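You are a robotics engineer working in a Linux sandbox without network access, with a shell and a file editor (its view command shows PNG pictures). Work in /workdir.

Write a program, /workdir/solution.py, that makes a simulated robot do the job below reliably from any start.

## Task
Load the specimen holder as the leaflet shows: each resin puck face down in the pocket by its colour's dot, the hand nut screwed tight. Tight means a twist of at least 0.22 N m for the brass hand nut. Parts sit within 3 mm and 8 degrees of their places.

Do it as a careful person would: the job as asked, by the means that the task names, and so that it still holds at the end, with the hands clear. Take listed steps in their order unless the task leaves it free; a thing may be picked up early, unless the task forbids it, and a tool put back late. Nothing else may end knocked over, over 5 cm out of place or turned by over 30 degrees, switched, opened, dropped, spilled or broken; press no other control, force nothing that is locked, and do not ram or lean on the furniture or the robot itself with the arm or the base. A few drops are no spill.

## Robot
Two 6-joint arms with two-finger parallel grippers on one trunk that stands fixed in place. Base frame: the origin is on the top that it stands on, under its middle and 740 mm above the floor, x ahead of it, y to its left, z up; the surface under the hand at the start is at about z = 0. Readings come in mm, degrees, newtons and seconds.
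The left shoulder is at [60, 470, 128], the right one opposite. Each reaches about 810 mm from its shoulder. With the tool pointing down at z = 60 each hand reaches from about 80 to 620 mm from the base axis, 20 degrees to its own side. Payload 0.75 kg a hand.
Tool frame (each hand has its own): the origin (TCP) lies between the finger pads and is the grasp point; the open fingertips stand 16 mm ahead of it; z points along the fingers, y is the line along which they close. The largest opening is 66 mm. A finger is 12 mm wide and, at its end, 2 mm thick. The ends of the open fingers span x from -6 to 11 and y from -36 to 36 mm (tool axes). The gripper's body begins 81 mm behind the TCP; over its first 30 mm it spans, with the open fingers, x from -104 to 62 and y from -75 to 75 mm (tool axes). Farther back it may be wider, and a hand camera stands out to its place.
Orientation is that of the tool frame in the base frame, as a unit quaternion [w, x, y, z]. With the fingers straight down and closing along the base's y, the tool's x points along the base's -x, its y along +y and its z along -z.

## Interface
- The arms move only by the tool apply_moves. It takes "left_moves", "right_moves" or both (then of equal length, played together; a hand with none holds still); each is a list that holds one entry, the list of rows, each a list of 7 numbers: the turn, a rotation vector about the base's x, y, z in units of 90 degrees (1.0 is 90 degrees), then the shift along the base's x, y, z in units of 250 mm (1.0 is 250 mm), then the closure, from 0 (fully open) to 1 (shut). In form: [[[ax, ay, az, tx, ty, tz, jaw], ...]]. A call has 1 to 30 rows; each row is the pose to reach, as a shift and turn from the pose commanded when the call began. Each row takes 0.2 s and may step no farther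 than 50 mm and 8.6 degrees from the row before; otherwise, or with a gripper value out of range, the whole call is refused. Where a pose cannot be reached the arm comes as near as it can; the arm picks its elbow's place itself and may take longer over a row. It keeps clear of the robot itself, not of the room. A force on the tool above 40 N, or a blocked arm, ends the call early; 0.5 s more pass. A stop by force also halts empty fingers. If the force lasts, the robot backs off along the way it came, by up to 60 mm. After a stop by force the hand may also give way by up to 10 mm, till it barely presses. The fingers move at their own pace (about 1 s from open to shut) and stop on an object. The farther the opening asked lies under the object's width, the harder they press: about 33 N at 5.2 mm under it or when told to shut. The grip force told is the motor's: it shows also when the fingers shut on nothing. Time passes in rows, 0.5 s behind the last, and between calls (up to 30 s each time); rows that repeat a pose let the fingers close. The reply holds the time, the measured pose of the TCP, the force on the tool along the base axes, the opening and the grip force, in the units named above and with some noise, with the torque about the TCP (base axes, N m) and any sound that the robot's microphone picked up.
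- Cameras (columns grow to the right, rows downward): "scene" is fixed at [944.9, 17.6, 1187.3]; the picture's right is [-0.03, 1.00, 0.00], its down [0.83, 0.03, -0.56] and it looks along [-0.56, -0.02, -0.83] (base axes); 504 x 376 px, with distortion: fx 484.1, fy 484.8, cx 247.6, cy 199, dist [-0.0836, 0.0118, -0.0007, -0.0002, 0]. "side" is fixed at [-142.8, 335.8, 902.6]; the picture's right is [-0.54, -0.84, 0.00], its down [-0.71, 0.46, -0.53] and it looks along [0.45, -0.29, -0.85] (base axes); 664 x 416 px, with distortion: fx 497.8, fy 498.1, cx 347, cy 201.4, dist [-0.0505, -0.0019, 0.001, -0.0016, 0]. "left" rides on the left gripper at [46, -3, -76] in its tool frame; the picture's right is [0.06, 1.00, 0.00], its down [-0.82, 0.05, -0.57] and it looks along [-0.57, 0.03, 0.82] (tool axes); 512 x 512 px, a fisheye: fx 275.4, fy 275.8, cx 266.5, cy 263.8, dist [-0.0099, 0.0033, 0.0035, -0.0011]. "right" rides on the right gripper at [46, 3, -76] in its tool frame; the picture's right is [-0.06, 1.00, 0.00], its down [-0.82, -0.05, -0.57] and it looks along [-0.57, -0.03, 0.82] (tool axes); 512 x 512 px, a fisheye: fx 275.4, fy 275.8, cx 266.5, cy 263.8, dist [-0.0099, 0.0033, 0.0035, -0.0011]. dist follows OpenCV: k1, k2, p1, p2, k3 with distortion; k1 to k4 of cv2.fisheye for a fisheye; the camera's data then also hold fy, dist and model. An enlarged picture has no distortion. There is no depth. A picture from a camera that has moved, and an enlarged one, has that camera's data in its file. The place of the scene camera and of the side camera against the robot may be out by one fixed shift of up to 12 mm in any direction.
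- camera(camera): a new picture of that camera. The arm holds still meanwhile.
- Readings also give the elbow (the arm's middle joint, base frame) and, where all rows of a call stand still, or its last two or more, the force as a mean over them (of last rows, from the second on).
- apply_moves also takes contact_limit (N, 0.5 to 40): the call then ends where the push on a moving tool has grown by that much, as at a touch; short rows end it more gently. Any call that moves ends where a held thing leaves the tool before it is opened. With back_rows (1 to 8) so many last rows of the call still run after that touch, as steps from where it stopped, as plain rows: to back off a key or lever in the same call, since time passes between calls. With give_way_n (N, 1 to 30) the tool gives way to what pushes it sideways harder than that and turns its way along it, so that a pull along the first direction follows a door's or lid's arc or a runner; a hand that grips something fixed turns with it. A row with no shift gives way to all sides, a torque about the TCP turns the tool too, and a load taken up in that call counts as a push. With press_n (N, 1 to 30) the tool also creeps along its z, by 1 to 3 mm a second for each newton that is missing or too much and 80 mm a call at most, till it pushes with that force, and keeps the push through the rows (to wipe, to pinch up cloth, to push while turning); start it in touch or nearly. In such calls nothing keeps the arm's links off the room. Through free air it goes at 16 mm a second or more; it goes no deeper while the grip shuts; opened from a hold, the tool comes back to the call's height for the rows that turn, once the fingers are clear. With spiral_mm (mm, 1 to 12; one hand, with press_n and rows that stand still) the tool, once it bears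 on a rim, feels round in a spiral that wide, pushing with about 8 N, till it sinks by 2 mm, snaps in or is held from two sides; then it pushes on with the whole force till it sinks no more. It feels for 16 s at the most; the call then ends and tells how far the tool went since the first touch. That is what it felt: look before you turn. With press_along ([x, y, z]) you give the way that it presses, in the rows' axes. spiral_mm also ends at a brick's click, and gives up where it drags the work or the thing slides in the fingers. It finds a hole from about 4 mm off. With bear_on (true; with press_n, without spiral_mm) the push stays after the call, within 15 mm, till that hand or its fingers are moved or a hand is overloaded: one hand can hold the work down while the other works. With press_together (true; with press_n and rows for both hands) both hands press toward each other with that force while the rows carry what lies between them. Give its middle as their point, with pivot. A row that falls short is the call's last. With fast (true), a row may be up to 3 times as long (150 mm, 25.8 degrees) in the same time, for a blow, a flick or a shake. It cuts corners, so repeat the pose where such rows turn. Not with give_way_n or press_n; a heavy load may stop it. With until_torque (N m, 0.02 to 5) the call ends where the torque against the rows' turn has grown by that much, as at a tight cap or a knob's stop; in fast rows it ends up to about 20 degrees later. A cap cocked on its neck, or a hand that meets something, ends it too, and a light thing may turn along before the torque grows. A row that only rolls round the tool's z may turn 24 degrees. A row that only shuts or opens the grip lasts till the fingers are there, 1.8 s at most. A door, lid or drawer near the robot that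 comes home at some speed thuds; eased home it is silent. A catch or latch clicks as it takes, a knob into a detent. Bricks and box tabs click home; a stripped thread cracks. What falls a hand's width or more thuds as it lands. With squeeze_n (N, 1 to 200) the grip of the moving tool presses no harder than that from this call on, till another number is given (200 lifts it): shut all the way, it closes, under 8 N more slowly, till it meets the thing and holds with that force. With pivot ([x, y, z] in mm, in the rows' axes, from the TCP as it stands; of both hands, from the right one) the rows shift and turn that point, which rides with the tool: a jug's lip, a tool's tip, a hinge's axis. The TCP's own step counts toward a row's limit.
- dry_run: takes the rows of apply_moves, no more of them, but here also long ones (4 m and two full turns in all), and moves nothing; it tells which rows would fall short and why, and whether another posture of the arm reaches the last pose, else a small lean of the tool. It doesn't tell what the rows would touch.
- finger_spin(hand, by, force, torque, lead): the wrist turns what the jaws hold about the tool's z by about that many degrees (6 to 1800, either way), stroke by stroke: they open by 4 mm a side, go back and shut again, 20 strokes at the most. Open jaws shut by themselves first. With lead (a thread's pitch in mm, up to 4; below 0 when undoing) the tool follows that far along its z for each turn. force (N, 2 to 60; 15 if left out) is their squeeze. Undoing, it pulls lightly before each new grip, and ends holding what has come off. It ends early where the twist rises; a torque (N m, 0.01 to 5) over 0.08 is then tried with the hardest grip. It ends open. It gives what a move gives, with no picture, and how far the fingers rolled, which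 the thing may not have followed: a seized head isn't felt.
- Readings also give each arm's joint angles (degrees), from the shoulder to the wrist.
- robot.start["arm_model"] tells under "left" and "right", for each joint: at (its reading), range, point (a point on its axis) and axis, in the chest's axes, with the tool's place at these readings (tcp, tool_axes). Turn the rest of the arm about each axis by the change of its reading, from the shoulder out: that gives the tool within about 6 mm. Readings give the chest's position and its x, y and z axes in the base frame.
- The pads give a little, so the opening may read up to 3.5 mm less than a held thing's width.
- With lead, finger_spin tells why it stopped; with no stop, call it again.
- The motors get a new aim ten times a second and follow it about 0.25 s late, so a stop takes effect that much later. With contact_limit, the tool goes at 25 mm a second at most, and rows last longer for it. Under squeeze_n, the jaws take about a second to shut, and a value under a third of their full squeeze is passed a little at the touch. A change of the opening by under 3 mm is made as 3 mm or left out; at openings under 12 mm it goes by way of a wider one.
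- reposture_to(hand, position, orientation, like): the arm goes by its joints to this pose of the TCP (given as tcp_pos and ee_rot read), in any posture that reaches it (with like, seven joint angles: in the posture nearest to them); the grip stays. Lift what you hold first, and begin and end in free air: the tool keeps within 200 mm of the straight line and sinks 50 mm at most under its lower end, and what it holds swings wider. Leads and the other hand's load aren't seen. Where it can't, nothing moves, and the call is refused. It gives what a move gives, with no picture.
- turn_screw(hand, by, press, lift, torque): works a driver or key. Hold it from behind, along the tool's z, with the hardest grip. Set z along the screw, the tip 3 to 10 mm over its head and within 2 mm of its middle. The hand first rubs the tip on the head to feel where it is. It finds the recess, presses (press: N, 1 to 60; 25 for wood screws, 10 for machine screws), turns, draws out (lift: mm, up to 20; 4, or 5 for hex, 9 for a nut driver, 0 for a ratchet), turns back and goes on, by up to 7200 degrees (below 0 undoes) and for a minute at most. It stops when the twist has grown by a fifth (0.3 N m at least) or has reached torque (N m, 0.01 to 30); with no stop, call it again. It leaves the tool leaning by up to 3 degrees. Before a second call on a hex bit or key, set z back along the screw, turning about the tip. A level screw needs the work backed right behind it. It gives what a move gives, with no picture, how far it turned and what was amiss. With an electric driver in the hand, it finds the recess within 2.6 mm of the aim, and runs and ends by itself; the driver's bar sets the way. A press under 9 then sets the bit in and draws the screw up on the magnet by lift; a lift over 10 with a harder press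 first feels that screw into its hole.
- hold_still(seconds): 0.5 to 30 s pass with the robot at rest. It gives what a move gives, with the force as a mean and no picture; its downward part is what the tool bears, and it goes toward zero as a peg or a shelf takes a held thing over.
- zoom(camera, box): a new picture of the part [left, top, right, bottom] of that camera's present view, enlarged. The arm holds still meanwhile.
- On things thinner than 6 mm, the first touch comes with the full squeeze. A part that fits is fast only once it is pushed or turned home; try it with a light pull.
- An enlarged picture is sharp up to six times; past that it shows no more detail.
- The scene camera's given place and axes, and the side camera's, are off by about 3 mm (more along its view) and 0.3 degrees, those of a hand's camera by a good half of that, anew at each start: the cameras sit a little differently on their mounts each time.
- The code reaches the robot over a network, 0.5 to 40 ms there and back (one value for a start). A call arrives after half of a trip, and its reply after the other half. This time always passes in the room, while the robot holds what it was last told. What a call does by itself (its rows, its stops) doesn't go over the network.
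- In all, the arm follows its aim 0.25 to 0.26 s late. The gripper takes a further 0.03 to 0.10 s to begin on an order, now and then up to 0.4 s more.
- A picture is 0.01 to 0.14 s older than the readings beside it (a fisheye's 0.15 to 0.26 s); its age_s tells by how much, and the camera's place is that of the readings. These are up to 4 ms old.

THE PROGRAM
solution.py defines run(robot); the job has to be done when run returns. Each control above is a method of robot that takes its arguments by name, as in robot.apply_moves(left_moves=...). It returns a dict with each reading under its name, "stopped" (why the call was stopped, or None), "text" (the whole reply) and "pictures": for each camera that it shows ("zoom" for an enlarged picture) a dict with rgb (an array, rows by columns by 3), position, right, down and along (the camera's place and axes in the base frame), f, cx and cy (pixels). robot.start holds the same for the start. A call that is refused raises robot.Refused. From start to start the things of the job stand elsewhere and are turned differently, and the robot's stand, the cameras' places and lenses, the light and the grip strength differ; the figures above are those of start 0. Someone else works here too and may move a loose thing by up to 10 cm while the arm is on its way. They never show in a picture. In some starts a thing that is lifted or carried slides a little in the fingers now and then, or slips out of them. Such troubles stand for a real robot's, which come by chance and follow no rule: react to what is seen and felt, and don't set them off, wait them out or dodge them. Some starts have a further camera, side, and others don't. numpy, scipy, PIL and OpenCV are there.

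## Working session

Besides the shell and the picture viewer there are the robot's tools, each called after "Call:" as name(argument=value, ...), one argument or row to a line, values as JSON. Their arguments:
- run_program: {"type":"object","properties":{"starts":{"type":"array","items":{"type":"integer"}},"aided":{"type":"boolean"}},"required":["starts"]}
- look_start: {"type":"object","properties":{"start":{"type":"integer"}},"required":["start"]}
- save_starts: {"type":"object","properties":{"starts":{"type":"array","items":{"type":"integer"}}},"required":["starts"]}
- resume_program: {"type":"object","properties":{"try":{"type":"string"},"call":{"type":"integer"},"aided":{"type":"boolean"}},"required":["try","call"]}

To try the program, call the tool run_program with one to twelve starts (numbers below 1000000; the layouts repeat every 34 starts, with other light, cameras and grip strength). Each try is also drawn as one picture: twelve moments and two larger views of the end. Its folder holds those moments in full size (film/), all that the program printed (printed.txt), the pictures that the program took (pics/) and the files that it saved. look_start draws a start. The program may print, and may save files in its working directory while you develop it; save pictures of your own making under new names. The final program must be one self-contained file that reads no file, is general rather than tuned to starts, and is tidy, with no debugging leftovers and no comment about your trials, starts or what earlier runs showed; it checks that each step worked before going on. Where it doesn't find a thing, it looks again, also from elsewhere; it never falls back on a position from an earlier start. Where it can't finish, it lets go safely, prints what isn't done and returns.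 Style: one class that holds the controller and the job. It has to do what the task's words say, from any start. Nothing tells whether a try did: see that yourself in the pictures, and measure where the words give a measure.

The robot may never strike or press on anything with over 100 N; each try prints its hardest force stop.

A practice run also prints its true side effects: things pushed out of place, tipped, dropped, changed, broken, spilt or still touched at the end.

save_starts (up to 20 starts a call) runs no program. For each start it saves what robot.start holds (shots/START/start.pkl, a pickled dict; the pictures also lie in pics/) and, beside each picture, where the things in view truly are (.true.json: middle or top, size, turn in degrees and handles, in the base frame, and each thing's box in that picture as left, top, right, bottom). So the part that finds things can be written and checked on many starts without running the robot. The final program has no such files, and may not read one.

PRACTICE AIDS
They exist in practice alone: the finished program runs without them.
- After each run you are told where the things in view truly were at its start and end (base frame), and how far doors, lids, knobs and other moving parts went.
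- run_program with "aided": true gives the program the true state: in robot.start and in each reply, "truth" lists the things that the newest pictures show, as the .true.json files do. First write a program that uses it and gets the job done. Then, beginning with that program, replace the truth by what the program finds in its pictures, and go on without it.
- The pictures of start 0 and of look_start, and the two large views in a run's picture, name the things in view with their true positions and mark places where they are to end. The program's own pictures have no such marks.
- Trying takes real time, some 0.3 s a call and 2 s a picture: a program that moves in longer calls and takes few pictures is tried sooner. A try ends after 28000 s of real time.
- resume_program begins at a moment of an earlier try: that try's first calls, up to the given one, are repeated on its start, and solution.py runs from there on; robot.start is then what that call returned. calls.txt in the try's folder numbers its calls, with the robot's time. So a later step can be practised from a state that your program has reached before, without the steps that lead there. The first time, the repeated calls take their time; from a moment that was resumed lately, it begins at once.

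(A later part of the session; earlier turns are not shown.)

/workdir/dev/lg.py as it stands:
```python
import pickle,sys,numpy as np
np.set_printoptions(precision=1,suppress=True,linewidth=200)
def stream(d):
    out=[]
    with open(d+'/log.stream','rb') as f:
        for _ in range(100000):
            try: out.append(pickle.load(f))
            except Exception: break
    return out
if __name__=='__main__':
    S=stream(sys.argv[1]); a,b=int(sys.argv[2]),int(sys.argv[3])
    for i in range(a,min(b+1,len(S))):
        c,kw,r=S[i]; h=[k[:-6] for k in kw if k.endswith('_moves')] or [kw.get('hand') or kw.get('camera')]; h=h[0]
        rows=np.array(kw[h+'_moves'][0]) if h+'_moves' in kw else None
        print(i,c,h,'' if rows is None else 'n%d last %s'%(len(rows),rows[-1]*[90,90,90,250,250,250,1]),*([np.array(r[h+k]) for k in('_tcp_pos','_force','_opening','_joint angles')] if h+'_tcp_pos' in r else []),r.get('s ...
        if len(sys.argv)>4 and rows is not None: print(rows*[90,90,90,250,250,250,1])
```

```bash
cd /workdir; awk '/work_on plate/{p=1} p' runs/017_start22/dbg.txt | grep -v "in place .* pin\|in place .* puck\|refit .* puck\|refit .* pin\|track disc" | cut -c1-170
```

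```text
[538 t697 cpu72] == work_on plate
[547 t721 cpu74] track plate True q0.79 sh1.90 [-0.1  0.7  0.8 -0.  -0.2  0. ]
[547 t721 cpu74] plan right final cost 0.4 (0.1 0.0) lean 0(+0) 0(+0) open 48.0 48.0
[549 t724 cpu74] refit plate q0.77 sh0.92 [-0.3 -0.3 -0.3] [-0.1  0.1 -0. ] T0.2
[561 t734 cpu74] lower () {'entry': 15} n11 end -0.2 [-0.2  0.   0.2  0.  -0.1 -0.2]
[562 t736 cpu75] shut 29.6 27.3
[564 t740 cpu75] STOPPED apply_moves stopped in row 7 (right hand): the held thing left the tool; the commanded pose is now the measured one
[565 t741 cpu75] SETBACK plate the right hand stopped: stopped in row 7 (right hand): the held thing left the tool; the commanded pose is now the measured one
[602 t812 cpu78] track plate False q0.13 sh5.63 [-0.1 -0.3 -0.3 -0.3 -1.  -0.7]
[602 t812 cpu91] find_large plate True [ 386.9 -171.4   17.3] T0.2
[602 t812 cpu94] == work_on plate
[606 t836 cpu94] track plate True q0.80 sh1.90 [ 0.9  0.3  1.2 -0.2  0.3  0.1]
[606 t836 cpu95] plan right final cost 0.4 (0.1 0.0) lean 0(+0) 0(+0) open 48.0 48.0
[608 t840 cpu95] refit plate q0.78 sh0.93 [ 0.2 -1.  -0.2] [ 0.1  0.  -0. ] T0.2
[620 t850 cpu95] lower () {'entry': 15} n11 end 1.0 [-0.4 -0.5 -1.   0.4 -0.1 -0.1]
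[621 t852 cpu95] shut 29.6 27.2
[627 t866 cpu96] refit plate q0.70 sh1.39 [0.6 0.  0.8] [ 0.1 -0.5  0.6] T1.0
[646 t880 cpu96] lower (39,) {'guided': True} n20 end 0.6 [-0.6  0.6 -0.6 -0.4  0.   0. ]
[652 t894 cpu96] refit plate q0.78 sh0.85 [-0.  -0.4  0.1] [-0.   0.4 -0.5] T0.2
[652 t894 cpu96] in place plate 0.1
[652 t894 cpu96] == work_on nut
[658 t907 cpu97] find nut n3 m0.88 q0.88 [-1.1  0.4  1.5] T90 
[658 t907 cpu98] plan right rest [ 429.5 -340.    33.1] cost 4.7 (2.7 2.0) lean 50(+50) 40(-40) open 54.0 43.0
[660 t913 cpu98] refit nut q0.88 sh1.00 [-0.1 -0.4 -0.6] [-0.   0.1  0. ] T89.8
[676 t926 cpu98] lower () {'entry': 15} n15 end -0.7 [-0.6 -0.3  0.7  0.1  0.4  0.1]
[677 t928 cpu98] shut 35.1 26.5
[678 t930 cpu98] STOPPED apply_moves stopped in row 7 (right hand): the held thing left the tool; the commanded pose is now the measured one
[679 t931 cpu98] SETBACK nut the right hand stopped: stopped in row 7 (right hand): the held thing left the tool; the commanded pose is now the measured one
[713 t1000 cpu101] track plate True q0.71 sh6.80 [-0.1  0.5 -0.   0.1  0.  -0.5]
[713 t1000 cpu104] find nut n14 m0.75 q0.75 [ 413.6 -429.7    7.7] T176 
[713 t1000 cpu104] == work_on nut
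[719 t1015 cpu105] find nut n3 m0.92 q0.92 [ 0.5 -1.  -0.8] T179 
[719 t1015 cpu106] plan right rest [ 437.9 -467.7   28.5] cost 69.1 (1.7 66.4) lean 35(-35) 55(+55) open 54.0 54.0
[721 t1024 cpu107] refit nut q0.88 sh1.00 [-0.1  0.3 -0.3] [-0.  0.  0.] T179.1
[733 t1034 cpu107] lower () {'entry': 15} n11 end 1.0 [-1.2 -1.1 -1.  -0.1 -0.1 -0.4]
[734 t1035 cpu107] shut 35.1 27.2
[749 t1053 cpu107] lower () {'entry': 18, 'guided': True} n13 end 3.4 [-1.6 -1.3 -3.5 -0.4  0.1  0.5]
[751 t1057 cpu107] == work_on nut
[759 t1074 cpu108] find nut n3 m0.74 q0.74 [ 2.3 -0.7  0.4] T90 
[759 t1074 cpu109] plan right rest [ 449.3 -460.    17.9] cost 4.5 (2.0 2.5) lean 40(+40) 38(-38) open 54.0 54.0
[761 t1080 cpu109] refit nut q0.88 sh1.00 [ 1.2  0.2 -0.5] [ 0.  -0.1  0. ] T90.0
[773 t1090 cpu109] lower () {'entry': 15} n11 end 0.5 [-0.1  0.8 -0.5  0.1 -0.2 -0.1]
[774 t1091 cpu109] shut 34.6 26.8
[789 t1110 cpu109] lower () {'entry': 18, 'guided': True} n13 end 4.8 [ 0.8 -0.3 -4.8 -0.1  0.   0. ]
[791 t1113 cpu109] == work_on nut
[798 t1126 cpu110] find nut n3 m0.94 q0.94 [-4.8  0.6 -3.5] T0 
[798 t1126 cpu110] plan right final cost 0.0 (0.0 0.0) lean 0(+0) 0(-0) open 54.0 54.0
[801 t1134 cpu110] refit nut q0.85 sh1.00 [0.2 0.2 0. ] [0. 0. 0.] T0.3
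[813 t1144 cpu110] lower () {'entry': 15} n11 end 0.8 [-0.6 -0.4 -0.8  0.1  0.2  0.1]
[814 t1146 cpu110] shut 34.4 27.6
[817 t1153 cpu111] track plate True q0.77 sh0.58 [ 0.  -0.1  0.1 -0.   0.1 -0.1]
[817 t1153 cpu111] refit nut q0.67 sh0.66 [-1.3 -1.3 -1.5] [0.  0.9 0. ] T1.6
[817 t1153 cpu111] lower () {} n1 end 0.4 [ 3.9  0.6 -0.4  1.1 -1.1  0.1]
[818 t1153 cpu111] track plate True q0.75 sh0.59 [ 0.   0.1  0.1  0.  -0.  -0. ]
[818 t1153 cpu111] refit nut q0.85 sh0.65 [ 0.5  0.9 -1.4] [-0.1  0.9 -0. ] T2.4
[827 t1160 cpu111] lower (19,) {'guided': True} n10 end 20.4 [ -4.8   4.  -20.6   0.2   0.2   0.3]
[844 t1173 cpu111] lower () {} n17 end 0.4 [-0.8  0.1 -0.4 -0.5  0.3  0. ]
[845 t1173 cpu111] track plate True q0.81 sh0.58 [ 0.2 -0.2  0.1  0.   0.   0. ]
[845 t1173 cpu111] refit nut q0.86 sh0.65 [ 0.2  0.9 -0.6] [ 0.2 -0.6 -0. ] T1.2
[856 t1181 cpu111] lower (19,) {'guided': True} n12 end 9.8 [ 0.3  0.5 -9.8 -0.1  0.  -0.1]
[860 t1186 cpu112] track plate True q0.79 sh0.70 [-0.3 -0.2  0.2 -0.   0.  -0. ]
[860 t1186 cpu112] refit nut q0.79 sh1.00 [ 0.  -0.5 -0.1] [ 0.2 -0.2 -0. ] T0.3
[860 t1186 cpu112] in place nut 8.9
[869 t1199 cpu112] lower () {'entry': 15} n8 end 0.8 [ 0.9  0.1 -0.8  0.4 -0.1 -0.1]
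[870 t1200 cpu112] shut 35.3 26.8
[871 t1207 cpu112] roll J6 135 [317.1 -19.5  80. ] Mz 0.04 35.3 
[875 t1213 cpu112] shut 35.3 26.8
[876 t1220 cpu112] roll J6 134 [317.4 -20.2  78.6] Mz 0.06 35.3 
[879 t1225 cpu112] shut 35.1 26.9
[880 t1231 cpu112] roll J6 135 [317.  -19.7  78.4] Mz 0.07 35.1 
[883 t1237 cpu112] shut 35.1 27.2
[884 t1243 cpu112] roll J6 134 [316.7 -18.3  78.6] Mz 0.04 34.8 
[887 t1249 cpu112] shut 34.8 26.3
[888 t1255 cpu112] roll J6 134 [317.1 -19.6  78.1] Mz 0.07 34.4 
[891 t1261 cpu112] shut 34.4 26.7
[892 t1267 cpu112] roll J6 134 [316.7 -17.9  78.2] Mz 0.05 34.4 
[895 t1273 cpu112] shut 34.4 26.9
[896 t1279 cpu112] roll J6 134 [317.3 -20.   75.7] Mz 0.09 34.4 
[899 t1285 cpu112] shut 34.4 26.9
[900 t1291 cpu112] roll J6 134 [317.3 -20.2  75.6] Mz 0.04 34.4 
[903 t1297 cpu112] shut 34.4 27.5
[904 t1299 cpu112] roll J6 -93 [316.4 -18.6  76.1] Mz -0.24 34.4 STOP
[905 t1301 cpu112] roll J6 -94 [316.4 -18.6  76.1] Mz 0.13 34.4 
[906 t1302 cpu112] roll J6 -92 [316.4 -18.6  76.1] Mz 0.33 34.4 
[907 t1303 cpu112] roll J6 -89 [316.3 -18.5  76.1] Mz 0.38 34.4 
[908 t1304 cpu112] roll J6 -86 [316.4 -18.5  76. ] Mz 0.46 34.4 
[910 t1307 cpu112] SETBACK nut the right hand stopped: right hand out of reach, approached as far as the arm can
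[942 t1374 cpu115] track plate True q0.73 sh4.78 [ 0.   0.5 -0.1  0.  -0.1 -0.2]
[942 t1374 cpu134] find nut n14 m0.35 q0.35 [317.9  -6.3  57. ] T112 
[942 t1374 cpu134] == work_on nut
[942 t1374 cpu134] SETBACK nut it is not to be seen
[976 t1457 cpu138] track plate True q0.68 sh6.30 [-0.  -0.1 -0.3  0.1 -0.1  0.1]
[976 t1457 cpu158] find nut n16 m0.34 q0.34 [318.5 -12.2  61.2] T177 
[976 t1457 cpu158] == work_on nut
[976 t1457 cpu158] SETBACK nut it is not to be seen
[1006 t1537 cpu161] track plate True q0.68 sh6.17 [ 0.   0.1  0.   0.   0.  -0. ]
[1006 t1537 cpu170] find nut n14 m0.35 q0.35 [319.8  -6.3  56.4] T111 
[1006 t1537 cpu170] == work_on nut
[1012 t1562 cpu178] find nut n3 m0.28 q0.28 [ 1.4 -0.9 -0.2] T110 
[1014 t1575 cpu185] find nut n4 m0.33 q0.35 [ 0.6 -1.3  0.4] T106 
[1014 t1575 cpu185] SETBACK nut it is no longer where it was
[1045 t1647 cpu188] track plate True q0.70 sh5.71 [ 0.1 -0.1  0.   0.   0.  -0. ]
[1045 t1647 cpu199] find nut n14 m0.33 q0.36 [319.1  -9.4  59.2] T174 
[1045 t1647 cpu199] == work_on nut
[1045 t1647 cpu199] SETBACK nut it is not to be seen
[1079 t1722 cpu203] track plate True q0.68 sh6.26 [-0.1 -0.  -0.1 -0.  -0.1  0. ]
[1079 t1722 cpu227] find nut n16 m0.32 q0.32 [319.9 -12.6  59.3] T168 
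[1079 t1722 cpu227] == work_on nut
[1079 t1722 cpu227] SETBACK nut it is not to be seen
[1109 t1806 cpu231] track plate True q0.68 sh5.35 [ 0.   0.2  0.1 -0.   0.  -0.1]
[1109 t1806 cpu253] find nut n14 m0.35 q0.39 [319.6 -34.8  56.6] T55 
[1109 t1806 cpu253] == work_on nut
[1115 t1843 cpu256] find nut n3 m0.14 q0.25 [-0.  -0.3 -0.8] T59 
[1118 t1856 cpu260] find nut n4 m0.21 q0.36 [-12.5  18.   -1.7] T89 
[1118 t1856 cpu260] SETBACK nut it is no longer where it was
[1150 t1927 cpu264] track plate True q0.69 sh6.13 [-0.  -0.1 -0.1 -0.   0.1  0.1]
[1150 t1927 cpu278] find nut n14 m0.31 q0.34 [319.1 -10.   58.7] T174 
[1150 t1927 cpu278] END ['nut']
```

```bash
cd /workdir; python3 dev/lg.py runs/017_start22 903 912; grep -A12 "^\[827\]" runs/017_start22/lower.txt; python3 - <<'E'
import sys; sys.path[:0]=['/workdir/dev']
from lg import *
S=stream('runs/017_start22')
for i in (909,910): print({k:v for k,v in S[i][2].items() if k in('text',) or 'reach' in k})
print(S[564][2]['text'])
E
python3 dev/lg.py runs/017_start22 814 829
```

```text
903 apply_moves right n3 last [-0. -0. -0.  0.  0.  0.  1.] [313.5 -21.8  78.7] [1.1 1.3 0.3] 34.4 [  60.3   36.4    0.    64.4    0.6   80.9 -135. ] 
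904 apply_moves right n29 last [  -2.4    2.4 -270.     0.     0.     0.     1. ] [313.9 -21.   78.4] [1.2 2.3 0.1] 34.4 [ 60.2  36.4   0.   64.4   0.8  80.7 -93.5] stopped in row 6 (right hand): the torque grew by the amount asked; the commanded pose is now the measured one
905 apply_moves right n4 last [-0.1 -0.  -3.   0.   0.   0.   1. ] [313.9 -21.   78.4] [3.2 3.7 5.6] 34.4 [ 60.2  36.4   0.   64.4   0.8  80.7 -93.5] 
906 apply_moves right n4 last [-0.1 -0.  -3.   0.   0.   0.   1. ] [313.9 -21.   78.4] [-2.3 -6.3  0.3] 34.4 [ 60.3  36.4   0.   64.3   0.7  80.7 -91.8] 
907 apply_moves right n4 last [-0.1 -0.  -3.   0.   0.   0.   1. ] [313.9 -20.9  78.4] [2.8 2.9 1.4] 34.4 [ 60.3  36.4   0.   64.3   0.7  80.7 -88.9] 
908 apply_moves right n4 last [-0.1 -0.  -3.   0.   0.   0.   1. ] [314.  -20.9  78.3] [4.2 4.7 3.4] 34.4 [ 60.3  36.5   0.   64.2   0.5  80.8 -86.2] 
909 apply_moves right n3 last [-0.  0. -0. -0. -0.  0.  0.] [314.  -20.8  78.3] [1.3 2.6 0. ] 65.9 [ 60.3  36.5   0.   64.3   0.5  80.7 -86.2] 
910 reposture_to right  [314.  -20.8  78.3] [-0.4  0.9 -0.2] 65.9 [ 60.3  36.5   0.   64.3   0.5  80.7 -86.2] 
911 apply_moves right n6 last [ 1.  -0.6 -0.   0.4 -0.5 46.9  0. ] [313.6 -22.3 113.2] [ 0.8  0.6 -3.5] 65.9 [ 60.3  35.    0.   60.1   0.5  86.3 -86.2] 
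912 apply_moves right n30 last [  -1.     3.  -143.   -51.4 -422.1  114.4    0. ] [ 265.9 -439.5  249.3] [4.9 1.2 1.9] 65.9 [  7.7 -27.8   0.  112.5   0.8  96.2   4. ] 
[827] right (19,) {'guided': True}
[[  3.3  -0.3 -29.9   1.9  -1.5   0.1   0.   -5.5  -9.1  -3.6]
 [  2.2  -2.6 -26.2   1.2  -1.1   0.   -3.    1.7   4.8   1.8]
 [  1.7  -1.3 -20.7   1.2  -1.1   0.   -1.    3.9   7.7  -0.1]
 [  1.7  -1.4 -20.2   1.   -0.8   0.1  -1.    3.7   9.8   4.7]
 [  1.7  -1.5 -20.3   0.7  -0.4  -0.1  -1.    3.5   8.5   4.6]
 [  1.6  -1.5 -20.4   0.3  -0.2  -0.4  -1.    3.7   8.4   5.4]
 [  1.6  -1.6 -20.4   0.1  -0.1  -0.4  -1.    2.9   9.5   5.9]
 [  1.1  -1.6 -20.4   0.1  -0.   -0.8  -1.    1.8   6.3   6.8]
 [  1.1  -1.6 -20.4  -0.2   0.1  -0.5  -1.5   3.5   9.9   7.1]
 [ -4.8   4.  -20.6   0.2   0.2   0.3   6.    2.6   3.9  -0.7]]
[844] right () {}
[[ -4.4   5.5  -9.8   0.5   0.1   0.2   0.    1.2   0.7  -5.3]
{'text': "time: 1306.4\nleft_tcp_pos: [274.0, 450.7, 248.9]\nleft_ee_rot: [0.009, 0.026, 0.998, 0.05]\nleft_force: [0.2, 0.1, 0.1]\nleft_mean force: [0.22, 0.02, 0.13]\nleft_wrist_torque: [-0.03, -0.02, 0.0]\nleft_opening: 65.5\nleft_gripper_force: 0.1\nleft_joint angles: [10.6, -27.4, 0.0, 112.5, -5.9, 94.8, 7.2]\nleft_elbow: [-23.9, 485.9, 422.0]\nright_tcp_pos: [314.0, -20.8, 78.3]\nright_ee_rot: [0.011, 0.957, -0.289, -0.008]\nright_force: [1.3, 2.6, 0.0]\nright_mean force: [1.65, 2.76, 0.95]\nright_wrist_torque: [-0.13, 0.11, 0.0]\nright_opening: 65.9\nright_gripper_force: 0.0\nright_joint angles: [60.3, 36.5, 0.0, 64.3, 0.5, 80.7, -86.2]\nright_elbow: [171.9, -272.9, 334.1]\nright hand out of reach, approached as far as the arm can: row 1 (row 1: the arm can't take that pose from this posture; short by 0.0 mm and 3.0 degrees)\nright joints allow a turn about the tool's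 z of: [260.0, -80.0]\nchest position: [-0.1, 0.0, 127.9]\nchest axes: [[1.0, 0.0, 0.0], [0.0, 1.0, 0.0], [0.0, 0.0, 1.0]]", 'right hand out of reach, approached as far as the arm can': "row 1 (row 1: the arm can't take that pose from this posture; short by 0.0 mm and 3.0 degrees)"}
{'text': 'time: 1307.1\nleft_tcp_pos: [274.0, 450.7, 248.9]\nleft_ee_rot: [0.009, 0.026, 0.998, 0.05]\nleft_force: [0.6, 0.0, 1.0]\nleft_wrist_torque: [0.0, 0.03, -0.03]\nleft_opening: 65.5\nleft_gripper_force: 0.1\nleft_joint angles: [10.6, -27.4, 0.0, 112.5, -5.9, 94.8, 7.2]\nleft_elbow: [-23.9, 485.9, 422.0]\nright_tcp_pos: [314.0, -20.8, 78.3]\nright_ee_rot: [0.011, 0.957, -0.289, -0.008]\nright_force: [-0.4, 0.9, -0.2]\nright_wrist_torque: [-0.01, 0.04, 0.01]\nright_opening: 65.9\nright_gripper_force: 0.1\nright_joint angles: [60.3, 36.5, 0.0, 64.3, 0.5, 80.7, -86.2]\nright_elbow: [171.9, -272.9, 334.1]\nchest position: [-0.1, 0.0, 127.9]\nchest axes: [[1.0, 0.0, 0.0], [0.0, 1.0, 0.0], [0.0, 0.0, 1.0]]'}
time: 740.1
left_tcp_pos: [274.1, 451.7, 249.8]
left_ee_rot: [0.011, 0.019, 0.998, 0.05]
left_force: [0.4, -0.1, -0.4]
left_wrist_torque: [0.04, 0.13, 0.01]
left_opening: 65.5
left_gripper_force: 0.1
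left_joint angles: [10.4, -27.5, 0.0, 112.4, -6.0, 94.9, 7.6]
left_elbow: [-24.1, 485.0, 422.1]
right_tcp_pos: [373.3, -112.2, 117.8]
right_ee_rot: [-0.004, -0.37, 0.929, 0.006]
right_force: [-1.6, -1.6, 0.1]
right_wrist_torque: [0.15, -0.08, 0.01]
right_opening: 0.0
right_gripper_force: 19.6
right_joint angles: [48.5, 25.2, 0.0, 75.7, 0.8, 79.3, 4.8]
right_elbow: [180.0, -334.0, 374.0]
right joints allow a turn about the tool's z of: [170.0, -180.0]
chest position: [-0.1, 0.0, 127.9]
chest axes: [[1.0, 0.0, 0.0], [0.0, 1.0, 0.0], [0.0, 0.0, 1.0]]
stopped in row 7 (right hand): the held thing left the tool; the commanded pose is now the measured one
814 apply_moves right n3 last [-0.  0. -0.  0.  0.  0.  1.] [ 434.6 -457.6   20.8] [-0.7  1.1  4.4] 34.4 [  1.7  15.7   0.  111.3   0.5  54.   -3.9] 
815 apply_moves right n8 last [ 0.1 -1.7 -0.   5.6 -0.2 56.8  1. ] [ 434.  -457.5   63.2] [ 0.3  0.1 -5.7] 34.4 [  1.7  11.3   0.  108.1   0.4  61.8  -3.9] 
816 apply_moves right n22 last [  -0.1    1.4   55.1 -123.9  443.5   41.4    1. ] [314.7 -16.7 111.4] [-5.5 -9.1 -3.6] 34.4 [60.3 36.2  0.  58.4  1.1 86.7 -0.1] 
817 zoom right  
818 zoom right  
819 apply_moves right n1 last [ 0.6 -0.5  0.   1.6 -0.2 -3.   1. ] [315.7 -14.7 107.7] [1.7 4.8 1.8] 34.4 [60.3 36.2  0.  59.   1.1 85.4 -0.1] 
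820 apply_moves right n1 last [ 0.4 -0.3 -0.   1.  -1.4 -1.   1. ] [316.1 -15.9 102.2] [ 3.9  7.7 -0.1] 34.4 [60.2 36.2  0.  60.1  1.1 84.4 -0.2] 
821 apply_moves right n1 last [ 0.4 -0.3 -0.   0.8 -0.7 -1.   1. ] [316.  -15.9 101.7] [3.7 9.8 4.7] 34.4 [60.2 35.8  0.  60.8  1.1 83.6 -0.2] 
822 apply_moves right n1 last [ 0.3 -0.3  0.   0.8 -0.8 -1.   1. ] [315.9 -15.9 101.7] [3.5 8.5 4.6] 34.4 [60.3 35.5  0.  61.5  0.8 82.9 -0.3] 
823 apply_moves right n1 last [ 0.2 -0.1 -0.   0.8 -0.8 -1.   1. ] [315.9 -16.1 101.8] [3.7 8.4 5.4] 34.4 [60.3 35.   0.  62.2  0.8 82.1 -0.6] 
824 apply_moves right n1 last [ 0.  -0.  -0.   0.8 -0.7 -1.   1. ] [315.9 -16.1 101.8] [2.9 9.5 5.9] 34.4 [60.3 34.9  0.  62.5  0.8 81.8 -0.6] 
825 apply_moves right n1 last [ 0.  -0.  -0.   0.8 -0.8 -1.   1. ] [316.3 -16.1 101.8] [1.8 6.3 6.8] 34.4 [60.2 34.9  0.  62.5  0.8 81.7 -0.9] 
826 apply_moves right n1 last [ 0.  -0.  -0.2  0.6 -0.8 -1.5  1. ] [316.3 -16.2 101.8] [3.5 9.9 7.1] 34.4 [60.2 34.6  0.  63.   0.8 81.2 -0.8] 
827 apply_moves right n2 last [ 0.   0.   0.  -0.  -0.1  6.   1. ] [322.1 -21.6 101.9] [ 2.6  3.9 -0.7] 34.4 [59.5 34.5  0.  63.2  0.5 81.5 -0.7] 
828 apply_moves right n5 last [ 1.1 -0.7 -0.  -0.4  0.8 32.   1. ] [321.8 -23.1 122.1] [ 1.2  0.7 -5.3] 34.4 [59.5 34.   0.  60.2  0.4 85.3 -0.7] 
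829 apply_moves right n1 last [ 0.1  0.   0.  -2.1  2.9 -2.9  1. ] [321.  -21.1 124. ] [-0.9 -0.3 -4.6] 34.4 [59.7 33.9  0.  59.9  0.4 85.3 -0.4] 
```

```bash
cd /workdir; awk '/work_on black/{p=1} /work_on red/{p=0} p' runs/017_start0/dbg.txt | cut -c1-170; grep -B0 -A22 "(10,)" runs/017_start0/lower.txt | sed -n 40,110p
```

```text
[360 t594 cpu101] == work_on black puck
[364 t603 cpu102] find black puck n2 m0.82 q0.82 [ 0.3 -0.7  0.1] T0 face 1.1
[364 t603 cpu102] plan left final cost 0.4 (0.0 0.1) lean 0(+0) 0(+0) open 48.0 48.0
[366 t607 cpu102] refit black puck q0.74 sh1.00 [0.  0.2 0.2] [ 0.  0. -0.] T0.1
[378 t618 cpu102] lower () {'entry': 15} n11 end 0.6 [ 0.2  0.1 -0.6 -0.   0.3 -0.1]
[379 t619 cpu102] shut 28.2 33.3
[382 t625 cpu103] track disc True q0.80 sh0.50 [-0.1 -0.4  0.3  0.1  0.   0.1]
[382 t625 cpu103] refit black puck q0.82 sh0.51 [-0.5  0.2 -0. ] [-0.1  0.1  0. ] T0.0
[388 t631 cpu103] lower () {} n6 end 0.2 [-0.4 -1.  -0.2 -0.5 -0.1  0.1]
[389 t631 cpu103] track disc True q0.67 sh0.42 [ 0.2 -0.2 -0.2 -0.   0.  -0. ]
[389 t631 cpu103] refit black puck q0.69 sh0.51 [-1.   0.5  1.3] [ 1.   1.5 -0. ] T2.2
[397 t638 cpu103] lower (10,) {'guided': True} n9 end 9.7 [ 0.   0.2 -9.7 -0.1 -0.2 -0.1]
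[406 t645 cpu103] lower () {} n9 end 0.6 [-0.   0.5 -0.6  0.7  0.3 -0. ]
[407 t645 cpu103] track disc True q0.68 sh0.43 [-0.2 -0.2 -0.4  0.  -0.   0.1]
[407 t645 cpu103] refit black puck q0.79 sh0.51 [ 0.8 -0.9 -1.1] [-1.1 -1.2 -0. ] T2.3
[419 t655 cpu103] lower (10,) {'guided': True} n13 end 9.1 [-0.6  0.1 -8.7  0.3  0.1  0. ]
[435 t668 cpu103] lower () {} n16 end 0.6 [-0.4  0.3 -0.6 -0.3 -0.1  0.1]
[436 t668 cpu104] track disc True q0.65 sh0.42 [ 1.1  0.5 -0.  -0.  -0.  -0.2]
[436 t668 cpu104] refit black puck q0.70 sh0.53 [-0.4  0.9  1.2] [ 1.1  0.9 -0. ] T1.7
[444 t674 cpu104] lower (10,) {'guided': True} n9 end 11.7 [ -0.2   0.2 -11.7  -0.2  -0.1  -0.1]
[445 t676 cpu104] SETBACK black puck it does not go in
[446 t678 cpu104] == work_on black puck
[448 t679 cpu104] track disc True q0.78 sh0.51 [-0.5  0.1  0.6  0.   0.   0. ]
[448 t679 cpu104] refit black puck q0.85 sh0.52 [ 0.8 -1.1 -1.3] [-1.2 -1.2  0. ] T1.3
[455 t686 cpu104] lower () {} n7 end 0.0 [-0.4 -0.3 -0.  -0.3 -0.1  0.2]
[456 t686 cpu104] track disc True q0.68 sh0.42 [-0.4 -0.3 -0.1 -0.   0.   0. ]
[456 t686 cpu104] refit black puck q0.78 sh0.52 [ 0.  -0.1 -0.1] [ 0.2 -0.2 -0. ] T0.5
[463 t692 cpu104] lower (10,) {'guided': True} n8 end 0.6 [-0.1 -0.1 -0.6 -0.5  0.2  0. ]
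[467 t697 cpu104] track disc True q0.67 sh0.52 [-0.2  0.  -0.1  0.  -0.  -0.1]
[467 t697 cpu104] refit black puck q0.52 sh0.86 [-0.   0.3  2.1] [ 1.3 -2.7 -0. ] T3.0
[467 t697 cpu104] in place black puck inf
[641 t914 cpu114] == work_on black puck
[646 t931 cpu114] find black puck n2 m0.88 q0.88 [-0.2  1.5  0.1] T0 face 1.2
[646 t931 cpu114] track disc True q0.75 sh0.52 [-0.4 -0.   0.6 -0.1 -0.1 -1. ]
[646 t931 cpu114] refit black puck q0.88 sh1.64 [-0.  -0.  -0.1] [ 0.  -0.3  0. ] T0.4
[646 t931 cpu114] in place black puck -0.1
[646 t931 cpu114] == work_on third pin
[652 t947 cpu115] find third pin n2 m0.78 q0.83 [ 0.4 -1.1  1.2] T0 
[652 t947 cpu115] plan left final cost 0.1 (0.0 0.1) lean 0(+0) 0(+0) open 30.0 19.0
[654 t952 cpu115] refit third pin q0.82 sh1.00 [-0.2  0.1 -0. ] [0.1 0.2 0. ] T0.1
[667 t963 cpu115] lower () {'entry': 15} n12 end 0.0 [-0.3  0.2 -0.  -0.2 -0.  -0.1]
[668 t965 cpu115] shut 10.5 32.8
[671 t971 cpu115] track disc True q0.81 sh0.44 [ 0.6  0.  -0.1  0.1  0.   0.2]
[671 t971 cpu115] refit third pin q0.88 sh0.29 [ 0.  -0.5  0.1] [ 1.  -0.7 -0. ] T1.3
[678 t978 cpu116] lower () {} n7 end -1.6 [ 1.5  0.3  1.6 -0.3 -0.3  0.3]
[679 t978 cpu116] track disc True q0.61 sh0.22 [ 0.1 -0.6 -0.3 -0.   0.  -0.3]
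[679 t978 cpu116] refit third pin q0.84 sh0.31 [ 0.1 -0.1 -0.2] [-0.1  0.   0. ] T0.5
[689 t986 cpu116] lower (9,) {'guided': True} n11 end 0.9 [-0.  -0.6 -0.9 -0.2 -0.1 -0.3]
[693 t991 cpu116] track disc True q0.71 sh0.44 [-0.1  0.6  0.   0.1 -0.   0.3]
[693 t991 cpu116] refit third pin q0.85 sh0.85 [ 0.6 -1.4 -0.7] [ 0.7 -1.9 -0. ] T2.1
[693 t991 cpu116] in place third pin -0.8
[693 t991 cpu116] == work_on first pin
[697 t999 cpu117] find first pin n2 m0.87 q0.89 [-0.9 -0.4  1. ] T0 
[697 t999 cpu117] plan left final cost 0.4 (0.0 0.3) lean 5(+5) 5(+5) open 30.0 19.0
[699 t1004 cpu117] refit first pin q0.85 sh1.00 [0.1 0.3 0.4] [-0.1  0.1 -0. ] T0.2
[713 t1016 cpu117] lower () {'entry': 15} n13 end 0.8 [-1.4  0.6 -0.8 -0.2  0.1  0.1]
[714 t1017 cpu117] shut 10.5 33.8
[717 t1024 cpu117] track disc True q0.72 sh0.44 [ 0.5 -0.4 -0.1 -0.   0.   0. ]
[717 t1024 cpu117] refit first pin q0.75 sh0.35 [-0.2 -0.9  0.3] [ 0.3 -0.5 -0. ] T0.4
[724 t1031 cpu117] lower () {} n7 end -0.3 [-0.1 -0.4  0.3 -0.5  0.1  0.3]
[725 t1031 cpu118] track disc True q0.59 sh0.24 [-1.3  0.1 -0.5  0.   0.  -0.1]
[725 t1031 cpu118] refit first pin q0.83 sh0.35 [ 0.1 -0.  -0.2] [ 0.4 -0.1  0. ] T0.8
[735 t1039 cpu118] lower (9,) {'guided': True} n11 end 0.8 [-0.6  1.  -0.8  0.5  0.5  0.1]
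[739 t1044 cpu118] track disc True q0.66 sh0.35 [ 1.2  0.3  0.1 -0.  -0.   0.1]
[739 t1044 cpu118] refit first pin q0.81 sh0.91 [ 0.2 -1.1 -0.7] [-0.3 -1.4 -0. ] T1.5
[739 t1044 cpu118] in place first pin -0.7
[739 t1044 cpu118] == work_on second pin
[743 t1053 cpu118] find second pin n2 m0.96 q0.96 [ 0.1 -0.4  0.5] T0 
[743 t1053 cpu119] plan left final cost 2.9 (0.4 1.5) lean 20(+20) 20(+20) open 30.0 19.0
[745 t1057 cpu119] refit second pin q0.93 sh0.87 [-0.3  0.2 -0.2] [ 0.1  0.1 -0. ] T0.3
[759 t1070 cpu119] lower () {'entry': 15} n13 end -0.9 [ 0.6  0.   0.9 -0.2 -0.  -0.1]
[760 t1071 cpu119] shut 10.5 33.1
[763 t1078 cpu119] track disc True q0.75 sh0.31 [-1.3  0.   0.4  0.  -0.   0. ]
[763 t1078 cpu119] refit second pin q0.88 sh0.45 [-0.3 -0.1  0.7] [ 0.1 -0.5  0. ] T1.0
[768 t1083 cpu120] lower () {} n5 end 0.5 [ 0.2 -0.5 -0.5 -0.4  0.2 -0.1]
[769 t1083 cpu120] track disc True q0.71 sh0.28 [-0.   0.6  0.3  0.  -0.   0.1]
[769 t1083 cpu120] refit second pin q0.89 sh0.43 [ 0.1 -0.3  0.4] [-0.  -0.2  0. ] T0.5
[777 t1090 cpu120] lower (9,) {'guided': True} n9 end 1.0 [-0.2  0.8 -1.  -0.  -0.1 -0. ]
[781 t1095 cpu120] track disc True q0.68 sh0.30 [ 0.1 -0.6  0.2 -0.   0.  -0.3]
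[781 t1095 cpu120] refit second pin q0.96 sh0.73 [ 2.  -2.3 -0.9] [ 1.3 -2.3 -0. ] T2.7
[781 t1095 cpu120] in place second pin -0.9
[781 t1095 cpu120] == work_on plate
[786 t1111 cpu120] track disc True q0.67 sh1.10 [ 0.7 -0.3 -0.6 -0.1  0.  -0.3]
[786 t1111 cpu121] track disc True q0.68 sh1.16 [-0.1 -0.1 -0.2  0.1 -0.  -0.2]
[786 t1111 cpu121] refit red puck q0.82 sh1.55 [ 0.8 -0.4 -0.1] [ 0.4 -0.4 -0. ] T0.6
[786 t1111 cpu121] in place red puck -0.1
[786 t1111 cpu121] track disc True q0.68 sh1.16 [ 0.   0.  -0.  -0.   0.   0.1]
[786 t1111 cpu121] refit yellow puck q0.87 sh1.63 [ 0.   0.7 -0.1] [ 0.1 -0.1 -0. ] T0.2
[786 t1111 cpu121] in place yellow puck -0.1
[786 t1111 cpu121] track disc True q0.69 sh1.16 [-0. -0. -0.  0.  0. -0.]
[786 t1111 cpu121] refit green puck q0.85 sh1.62 [ 0.4 -0.3 -0.1] [ 0.1 -0.   0. ] T0.1
[786 t1111 cpu121] in place green puck -0.1
[786 t1111 cpu121] track disc True q0.69 sh1.16 [-0. -0. -0.  0. -0. -0.]
[786 t1111 cpu121] refit blue puck q0.84 sh1.58 [-0.  -0.5 -0.2] [0.  0.3 0. ] T0.3
[786 t1111 cpu121] in place blue puck -0.2
[786 t1111 cpu121] track disc True q0.69 sh1.16 [ 0.  0. -0. -0. -0.  0.]
[786 t1111 cpu121] refit black puck q0.61 sh1.53 [-0.1 -0.   0.3] [ 0.2 -0.1 -0. ] T0.3
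[786 t1111 cpu121] in place black puck 0.3
[786 t1111 cpu121] track disc True q0.69 sh1.16 [-0. -0. -0.  0. -0. -0.]
[786 t1111 cpu121] refit white puck q0.70 sh1.62 [ 0.1 -0.8 -0. ] [-0.  -1.1  0. ] T1.1
[786 t1111 cpu121] in place white puck -0.0
[786 t1111 cpu122] track disc True q0.68 sh1.15 [ 0.  0.  0. -0.  0.  0.]
[786 t1111 cpu122] refit first pin q0.87 sh1.14 [-0.3 -0.9 -0.8] [-0.5 -0.3 -0. ] T0.6
[786 t1111 cpu122] in place first pin -0.8
[786 t1111 cpu122] track disc True q0.69 sh1.16 [-0. -0. -0.  0. -0. -0.]
[786 t1111 cpu122] refit second pin q0.88 sh1.67 [ 0.7 -0.   0.1] [ 0.1 -0.3 -0. ] T0.3
[786 t1111 cpu122] in place second pin 0.1
[786 t1111 cpu122] track disc True q0.68 sh1.16 [ 0.  0.  0. -0.  0.  0.]
[786 t1111 cpu122] refit third pin q0.69 sh1.61 [-1.7  0.8 -0. ] [-2.   1.9 -0. ] T2.8
[786 t1111 cpu122] in place third pin -0.1
[790 t1119 cpu122] track plate True q0.80 sh1.89 [0.5 0.8 0.4 0.3 0.1 0.1]
[790 t1119 cpu123] plan right final cost 0.5 (0.1 0.1) lean 0(-0) 0(-0) open 48.0 48.0
[792 t1124 cpu123] refit plate q0.83 sh0.89 [0.6 1.2 0.4] [-0.3  0.  -0.1] T0.1
[804 t1134 cpu123] lower () {'entry': 15} n11 end 0.1 [-0.3  0.8 -0.1 -0.   0.   0.1]
[805 t1136 cpu123] shut 28.8 33.7
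[812 t1153 cpu124] track disc True q0.65 sh0.72 [-0.6  0.3  0.3  0.   0.   0.6]
[812 t1153 cpu124] refit plate q0.76 sh1.21 [ 0.3 -0.5 -0.1] [-0.1  0.2  0.8] T0.3
[831 t1168 cpu124] lower (39,) {'guided': True} n20 end 0.6 [-0.2  0.1 -0.6 -0.1  0.1  0.2]
[837 t1181 cpu124] track disc False q0.00 sh0.00 [ 0.  0.  0. -0. -0.  0.]
[837 t1181 cpu124] refit plate q0.77 sh0.81 [0.3 0.1 0.1] [ 0.   0.1 -0.9] T0.1
[837 t1181 cpu124] in place plate 0.1
[837 t1181 cpu124] == work_on nut
[841 t1190 cpu125] find nut n2 m0.97 q0.97 [-0.2  0.8  0.5] T0 
[841 t1190 cpu125] plan right final cost 0.1 (0.0 0.0) lean 0(-0) 0(+0) open 54.0 54.0
[843 t1194 cpu125] refit nut q0.87 sh1.00 [0.2 0.3 0.2] [-0.  0.  0.] T0.4
[855 t1205 cpu125] lower () {'entry': 15} n11 end 1.0 [-0.2 -0.2 -1.   0.2  0.   0.3]
[856 t1206 cpu125] shut 34.8 32.5
[859 t1212 cpu125] track plate True q0.81 sh0.58 [ 0.2 -0.4  0.4  0.  -0.  -0.8]
[859 t1212 cpu125] refit nut q0.97 sh0.62 [0.1 0.1 0.2] [ 0.3 -0.3 -0. ] T0.8
[861 t1214 cpu125] lower () {} n3 end -1.7 [-0.3 -1.8  1.7  0.2 -0.2 -0.3]
[862 t1214 cpu126] track plate True q0.79 sh0.57 [ 0.1  0.1 -0.7 -0.   0.  -0. ]
[862 t1214 cpu126] refit nut q0.93 sh0.61 [-0.2  0.1 -0.4] [ 0.  -0.2 -0. ] T0.4
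[872 t1222 cpu126] lower (19,) {'guided': True} n11 end 9.7 [ 0.2  0.4 -9.7 -0.1  0.  -0.4]
[876 t1227 cpu126] track plate True q0.79 sh0.70 [-0.1  0.2  0.4 -0.   0.  -0. ]
[876 t1227 cpu126] refit nut q0.79 sh1.00 [ 0.1 -0.3  0.2] [-0.1 -0.   0. ] T0.0
[876 t1227 cpu126] in place nut 9.2
[885 t1241 cpu126] lower () {'entry': 15} n8 end 0.9 [-0.  -0.3 -0.9 -0.1 -0.  -0.1]
[886 t1242 cpu126] shut 35.1 33.2
[887 t1249 cpu126] roll J6 135 [311.7 -22.4  83.1] Mz 0.07 35.1 
[890 t1254 cpu126] shut 35.1 33.6
[891 t1261 cpu126] roll J6 135 [311.6 -23.2  79.8] Mz 0.05 35.1 
[894 t1266 cpu126] shut 35.1 33.1
[895 t1273 cpu126] roll J6 135 [311.9 -23.2  78.1] Mz 0.06 35.1 
[901 t1281 cpu126] shut 34.8 33.0
[902 t1287 cpu126] roll J6 134 [311.8 -23.2  75.4] Mz 0.07 34.8 
[906 t1294 cpu126] shut 34.2 33.5
[907 t1300 cpu126] roll J6 135 [311.8 -23.3  75.8] Mz 0.06 34.2 
[911 t1307 cpu126] shut 34.2 33.0
[912 t1313 cpu126] roll J6 135 [311.3 -22.2  77.1] Mz 0.01 34.2 
[915 t1319 cpu126] shut 34.2 33.5
[916 t1326 cpu126] roll J6 135 [311.5 -22.7  77.9] Mz 0.05 34.2 
[922 t1334 cpu126] shut 34.2 33.0
[923 t1340 cpu126] roll J6 135 [310.5 -20.3  77.9] Mz 0.04 34.2 
[929 t1348 cpu126] shut 34.2 33.1
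[930 t1350 cpu126] roll J6 -92 [311.5 -22.3  78.2] Mz -0.29 34.2 STOP
[931 t1352 cpu126] roll J6 -92 [311.5 -22.3  78.2] Mz 0.15 34.2 
[932 t1353 cpu126] roll J6 -91 [311.5 -22.3  78.2] Mz 0.43 34.2 
[936 t1358 cpu127] track plate True q0.75 sh0.68 [-0.5  0.7  0.5  0.  -0.1  0. ]
[936 t1358 cpu127] refit nut q0.78 sh1.00 [-0.  -0.2  0.2] [-0.1 -0.  -0. ] T0.1
[936 t1358 cpu127] in place nut 0.2
[938 t1366 cpu127] END []
 [ -0.2   0.7  -6.6   0.4  -0.1   0.1  -3.    4.   -8.6  -0.6]
 [  0.3  -0.3  -3.2   0.3  -0.    0.1  -3.    4.4  -8.8  -0.9]
 [ -0.2   0.6  -3.3   0.5   0.1   0.1  -2.3   3.9  -6.9  -0.2]
 [ -0.2   0.4  -2.4   0.6   0.2   0.1  -2.4   2.8  -7.3   0.4]
 [ -0.    0.5  -0.6   0.7   0.3  -0.   -1.8   1.9  -6.7  -0.2]]
[419] left (10,) {'guided': True}
[[ -1.    1.3 -22.    2.    1.2   0.1   0.    1.9  -6.7  -0.2]
 [ -0.6   0.8 -21.9   1.7   1.1   0.   -3.    1.2  -2.1   0.4]
 [  0.4  -0.4 -22.7   1.3   0.8   0.2  -3.   -2.7   6.6   0.4]
 [  0.4  -0.3 -18.9   0.8   0.7   0.   -3.   -3.5   7.7  -0.6]
 [  0.4  -0.6 -17.    0.6   0.6   0.2  -3.   -3.2   5.3  -0.2]
 [  1.2   0.2 -12.7   0.5   0.1   0.3  -3.   -4.2   7.1   0.5]
 [  1.    0.4 -12.4   0.5   0.1   0.3  -1.   -2.9   7.2   0.1]
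 [  0.1  -0.  -11.8   0.5   0.1   0.2  -1.   -2.9   6.3   0. ]
 [ -0.1   0.   -9.8   0.3   0.1   0.   -3.   -2.2   3.8   1.9]
 [ -0.7   1.4  -9.4   0.6   0.2   0.   -3.    0.2   0.6   4.1]
 [ -0.9   1.2  -9.2   0.6   0.3  -0.1  -1.    0.3   0.3   9. ]
 [ -0.8   1.1  -9.1   0.6   0.2   0.   -1.5   0.2   1.8   8.4]
 [ -0.6   0.1  -8.7   0.3   0.1   0.    6.   -1.5   2.6   0.1]]
[435] left () {}
[[ -0.5  -0.2 -12.1   0.2   0.   -0.    0.    0.2  -0.5  -3.8]
 [ -0.6  -0.1 -12.4   0.3  -0.   -0.1  -3.    0.7  -1.2  -1.9]
 [ -0.8   0.9 -12.7   0.5   0.1  -0.1  -3.    1.8  -3.4  -1.7]
 [ -0.2   1.8 -10.4   0.9   0.3   0.1  -3.    3.8  -8.5  -0.3]
 [ -0.    1.6  -8.5   0.9   0.4   0.1  -3.    2.7  -5.4  -1. ]
 [ -0.3   1.2  -8.3   0.9   0.5   0.1  -1.    2.6  -6.   -0.2]
 [  0.4  -0.4  -8.2   0.4   0.3   0.1  -1.   -0.9   1.4  -0.9]
 [  0.4  -0.2  -8.2   0.4   0.4   0.1  -3.    0.4  -0.6   0.7]
--
[444] left (10,) {'guided': True}
[[  0.5  -1.4 -23.8  -1.6  -0.7  -0.1   0.   -3.1   7.9  -1.7]
 [ -0.6   0.9 -21.5  -0.9  -0.5  -0.1  -3.    1.8  -3.2   1.4]
 [  0.1  -0.5 -17.3  -1.   -0.6  -0.1  -3.    1.9  -3.9   0.7]
 [ -0.4   0.3 -14.3  -0.6  -0.4  -0.1  -3.    0.7  -3.4   0.9]
 [ -0.5   0.9 -11.9  -0.2  -0.2  -0.1  -3.    0.5  -2.9   2.6]
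 [ -0.5   0.9 -11.8  -0.2  -0.2  -0.1  -1.    1.4  -3.1   4.6]
 [ -0.6   1.  -11.7  -0.   -0.1   0.   -1.    1.5  -4.6   8.2]
 [ -0.6   0.9 -11.7   0.2  -0.   -0.1  -1.5   3.3  -4.7   8.7]
 [ -0.2   0.2 -11.7  -0.2  -0.1  -0.1   6.    1.7  -2.2  -0.8]]
[455] left () {}
[[  2.3   1.4 -54.1   1.    0.8   0.    0.   -0.6  -0.1   1.5]
 [  1.1  -0.8 -11.5  -0.4   0.2   0.1  -3.    0.8  -0.8   2.5]
 [  1.   -0.3  -8.5  -0.6   0.1   0.1  -3.   -1.   -0.9   1.7]
 [  0.9  -0.   -7.4  -0.6   0.1   0.1  -1.   -0.2   1.1   1.3]
 [ -0.6   0.6  -4.7  -0.3  -0.1   0.1  -3.    0.2   0.4   2.8]
 [ -0.8   0.5  -1.9  -0.3  -0.1   0.1  -3.    0.6  -0.9   2.6]
 [ -0.4  -0.3  -0.   -0.3  -0.1   0.2  -1.    0.3  -2.3   1.4]]
[463] left (10,) {'guided': True}
[[ -0.7   0.1 -22.   -0.5   0.2   0.2   0.    0.3  -2.3   1.4]
 [ -1.    0.4 -21.   -0.5   0.2   0.2  -3.    0.7  -1.4   2.4]
 [ -0.5  -0.4 -17.2  -0.5   0.2   0.2  -3.    0.3  -1.7   2.3]
 [ -0.7  -0.1 -14.4  -0.4   0.3   0.2  -3.    0.3  -0.5   2.2]
 [ -0.7   0.4 -12.1  -0.3   0.2   0.2  -3.    0.7  -1.6   1.7]
 [ -0.8   0.2  -9.2  -0.3   0.2   0.   -3.    0.   -0.7   2.4]
 [ -0.6  -0.   -6.7  -0.3   0.3   0.   -3.    1.1  -1.4   1.2]
 [ -0.1  -0.1  -0.6  -0.5   0.2   0.   -4.4   0.3   1.1   2. ]]
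[486] right () {'entry': 15}
[[ -0.5  -0.  -44.2   0.    0.1  -0.1   0.    3.7   3.9  -0.1]
 [  0.3  -0.5 -30.1   0.   -0.2  -0.1  -3.    0.6  -0.1   1.8]
 [  0.7  -0.1 -27.4   0.   -0.1  -0.1  -3.   -0.1   0.6   2.8]
 [ -0.   -0.3 -23.8   0.   -0.1  -0.1  -3.   -0.1  -0.3   2.8]
 [ -0.3  -0.4 -21.5   0.1  -0.1  -0.1  -3.    0.5   1.    2.7]
 [ -0.3  -0.5 -18.9   0.1  -0.1  -0.1  -3.    0.3   1.3   2.9]
 [ -0.4  -0.4 -15.6   0.1  -0.1  -0.1  -3.    0.4   0.2   2.5]
 [ -0.2  -0.3 -12.8   0.1  -0.1  -0.1  -3.    0.2   0.2   3.1]
 [ -0.2  -0.1  -7.8   0.1  -0.1  -0.1  -5.    0.2   0.3   3. ]
 [ -0.3   0.1  -2.9   0.1  -0.1  -0.   -5.   -0.4   0.3   2.6]
 [ -0.5   0.1  -0.5   0.1  -0.   -0.   -2.2  -0.1   0.    2.1]]
[497] right () {}
[[  0.4   0.5 -56.    0.3  -0.   -0.1   0.   -5.5  -6.4  -1.5]
--
```

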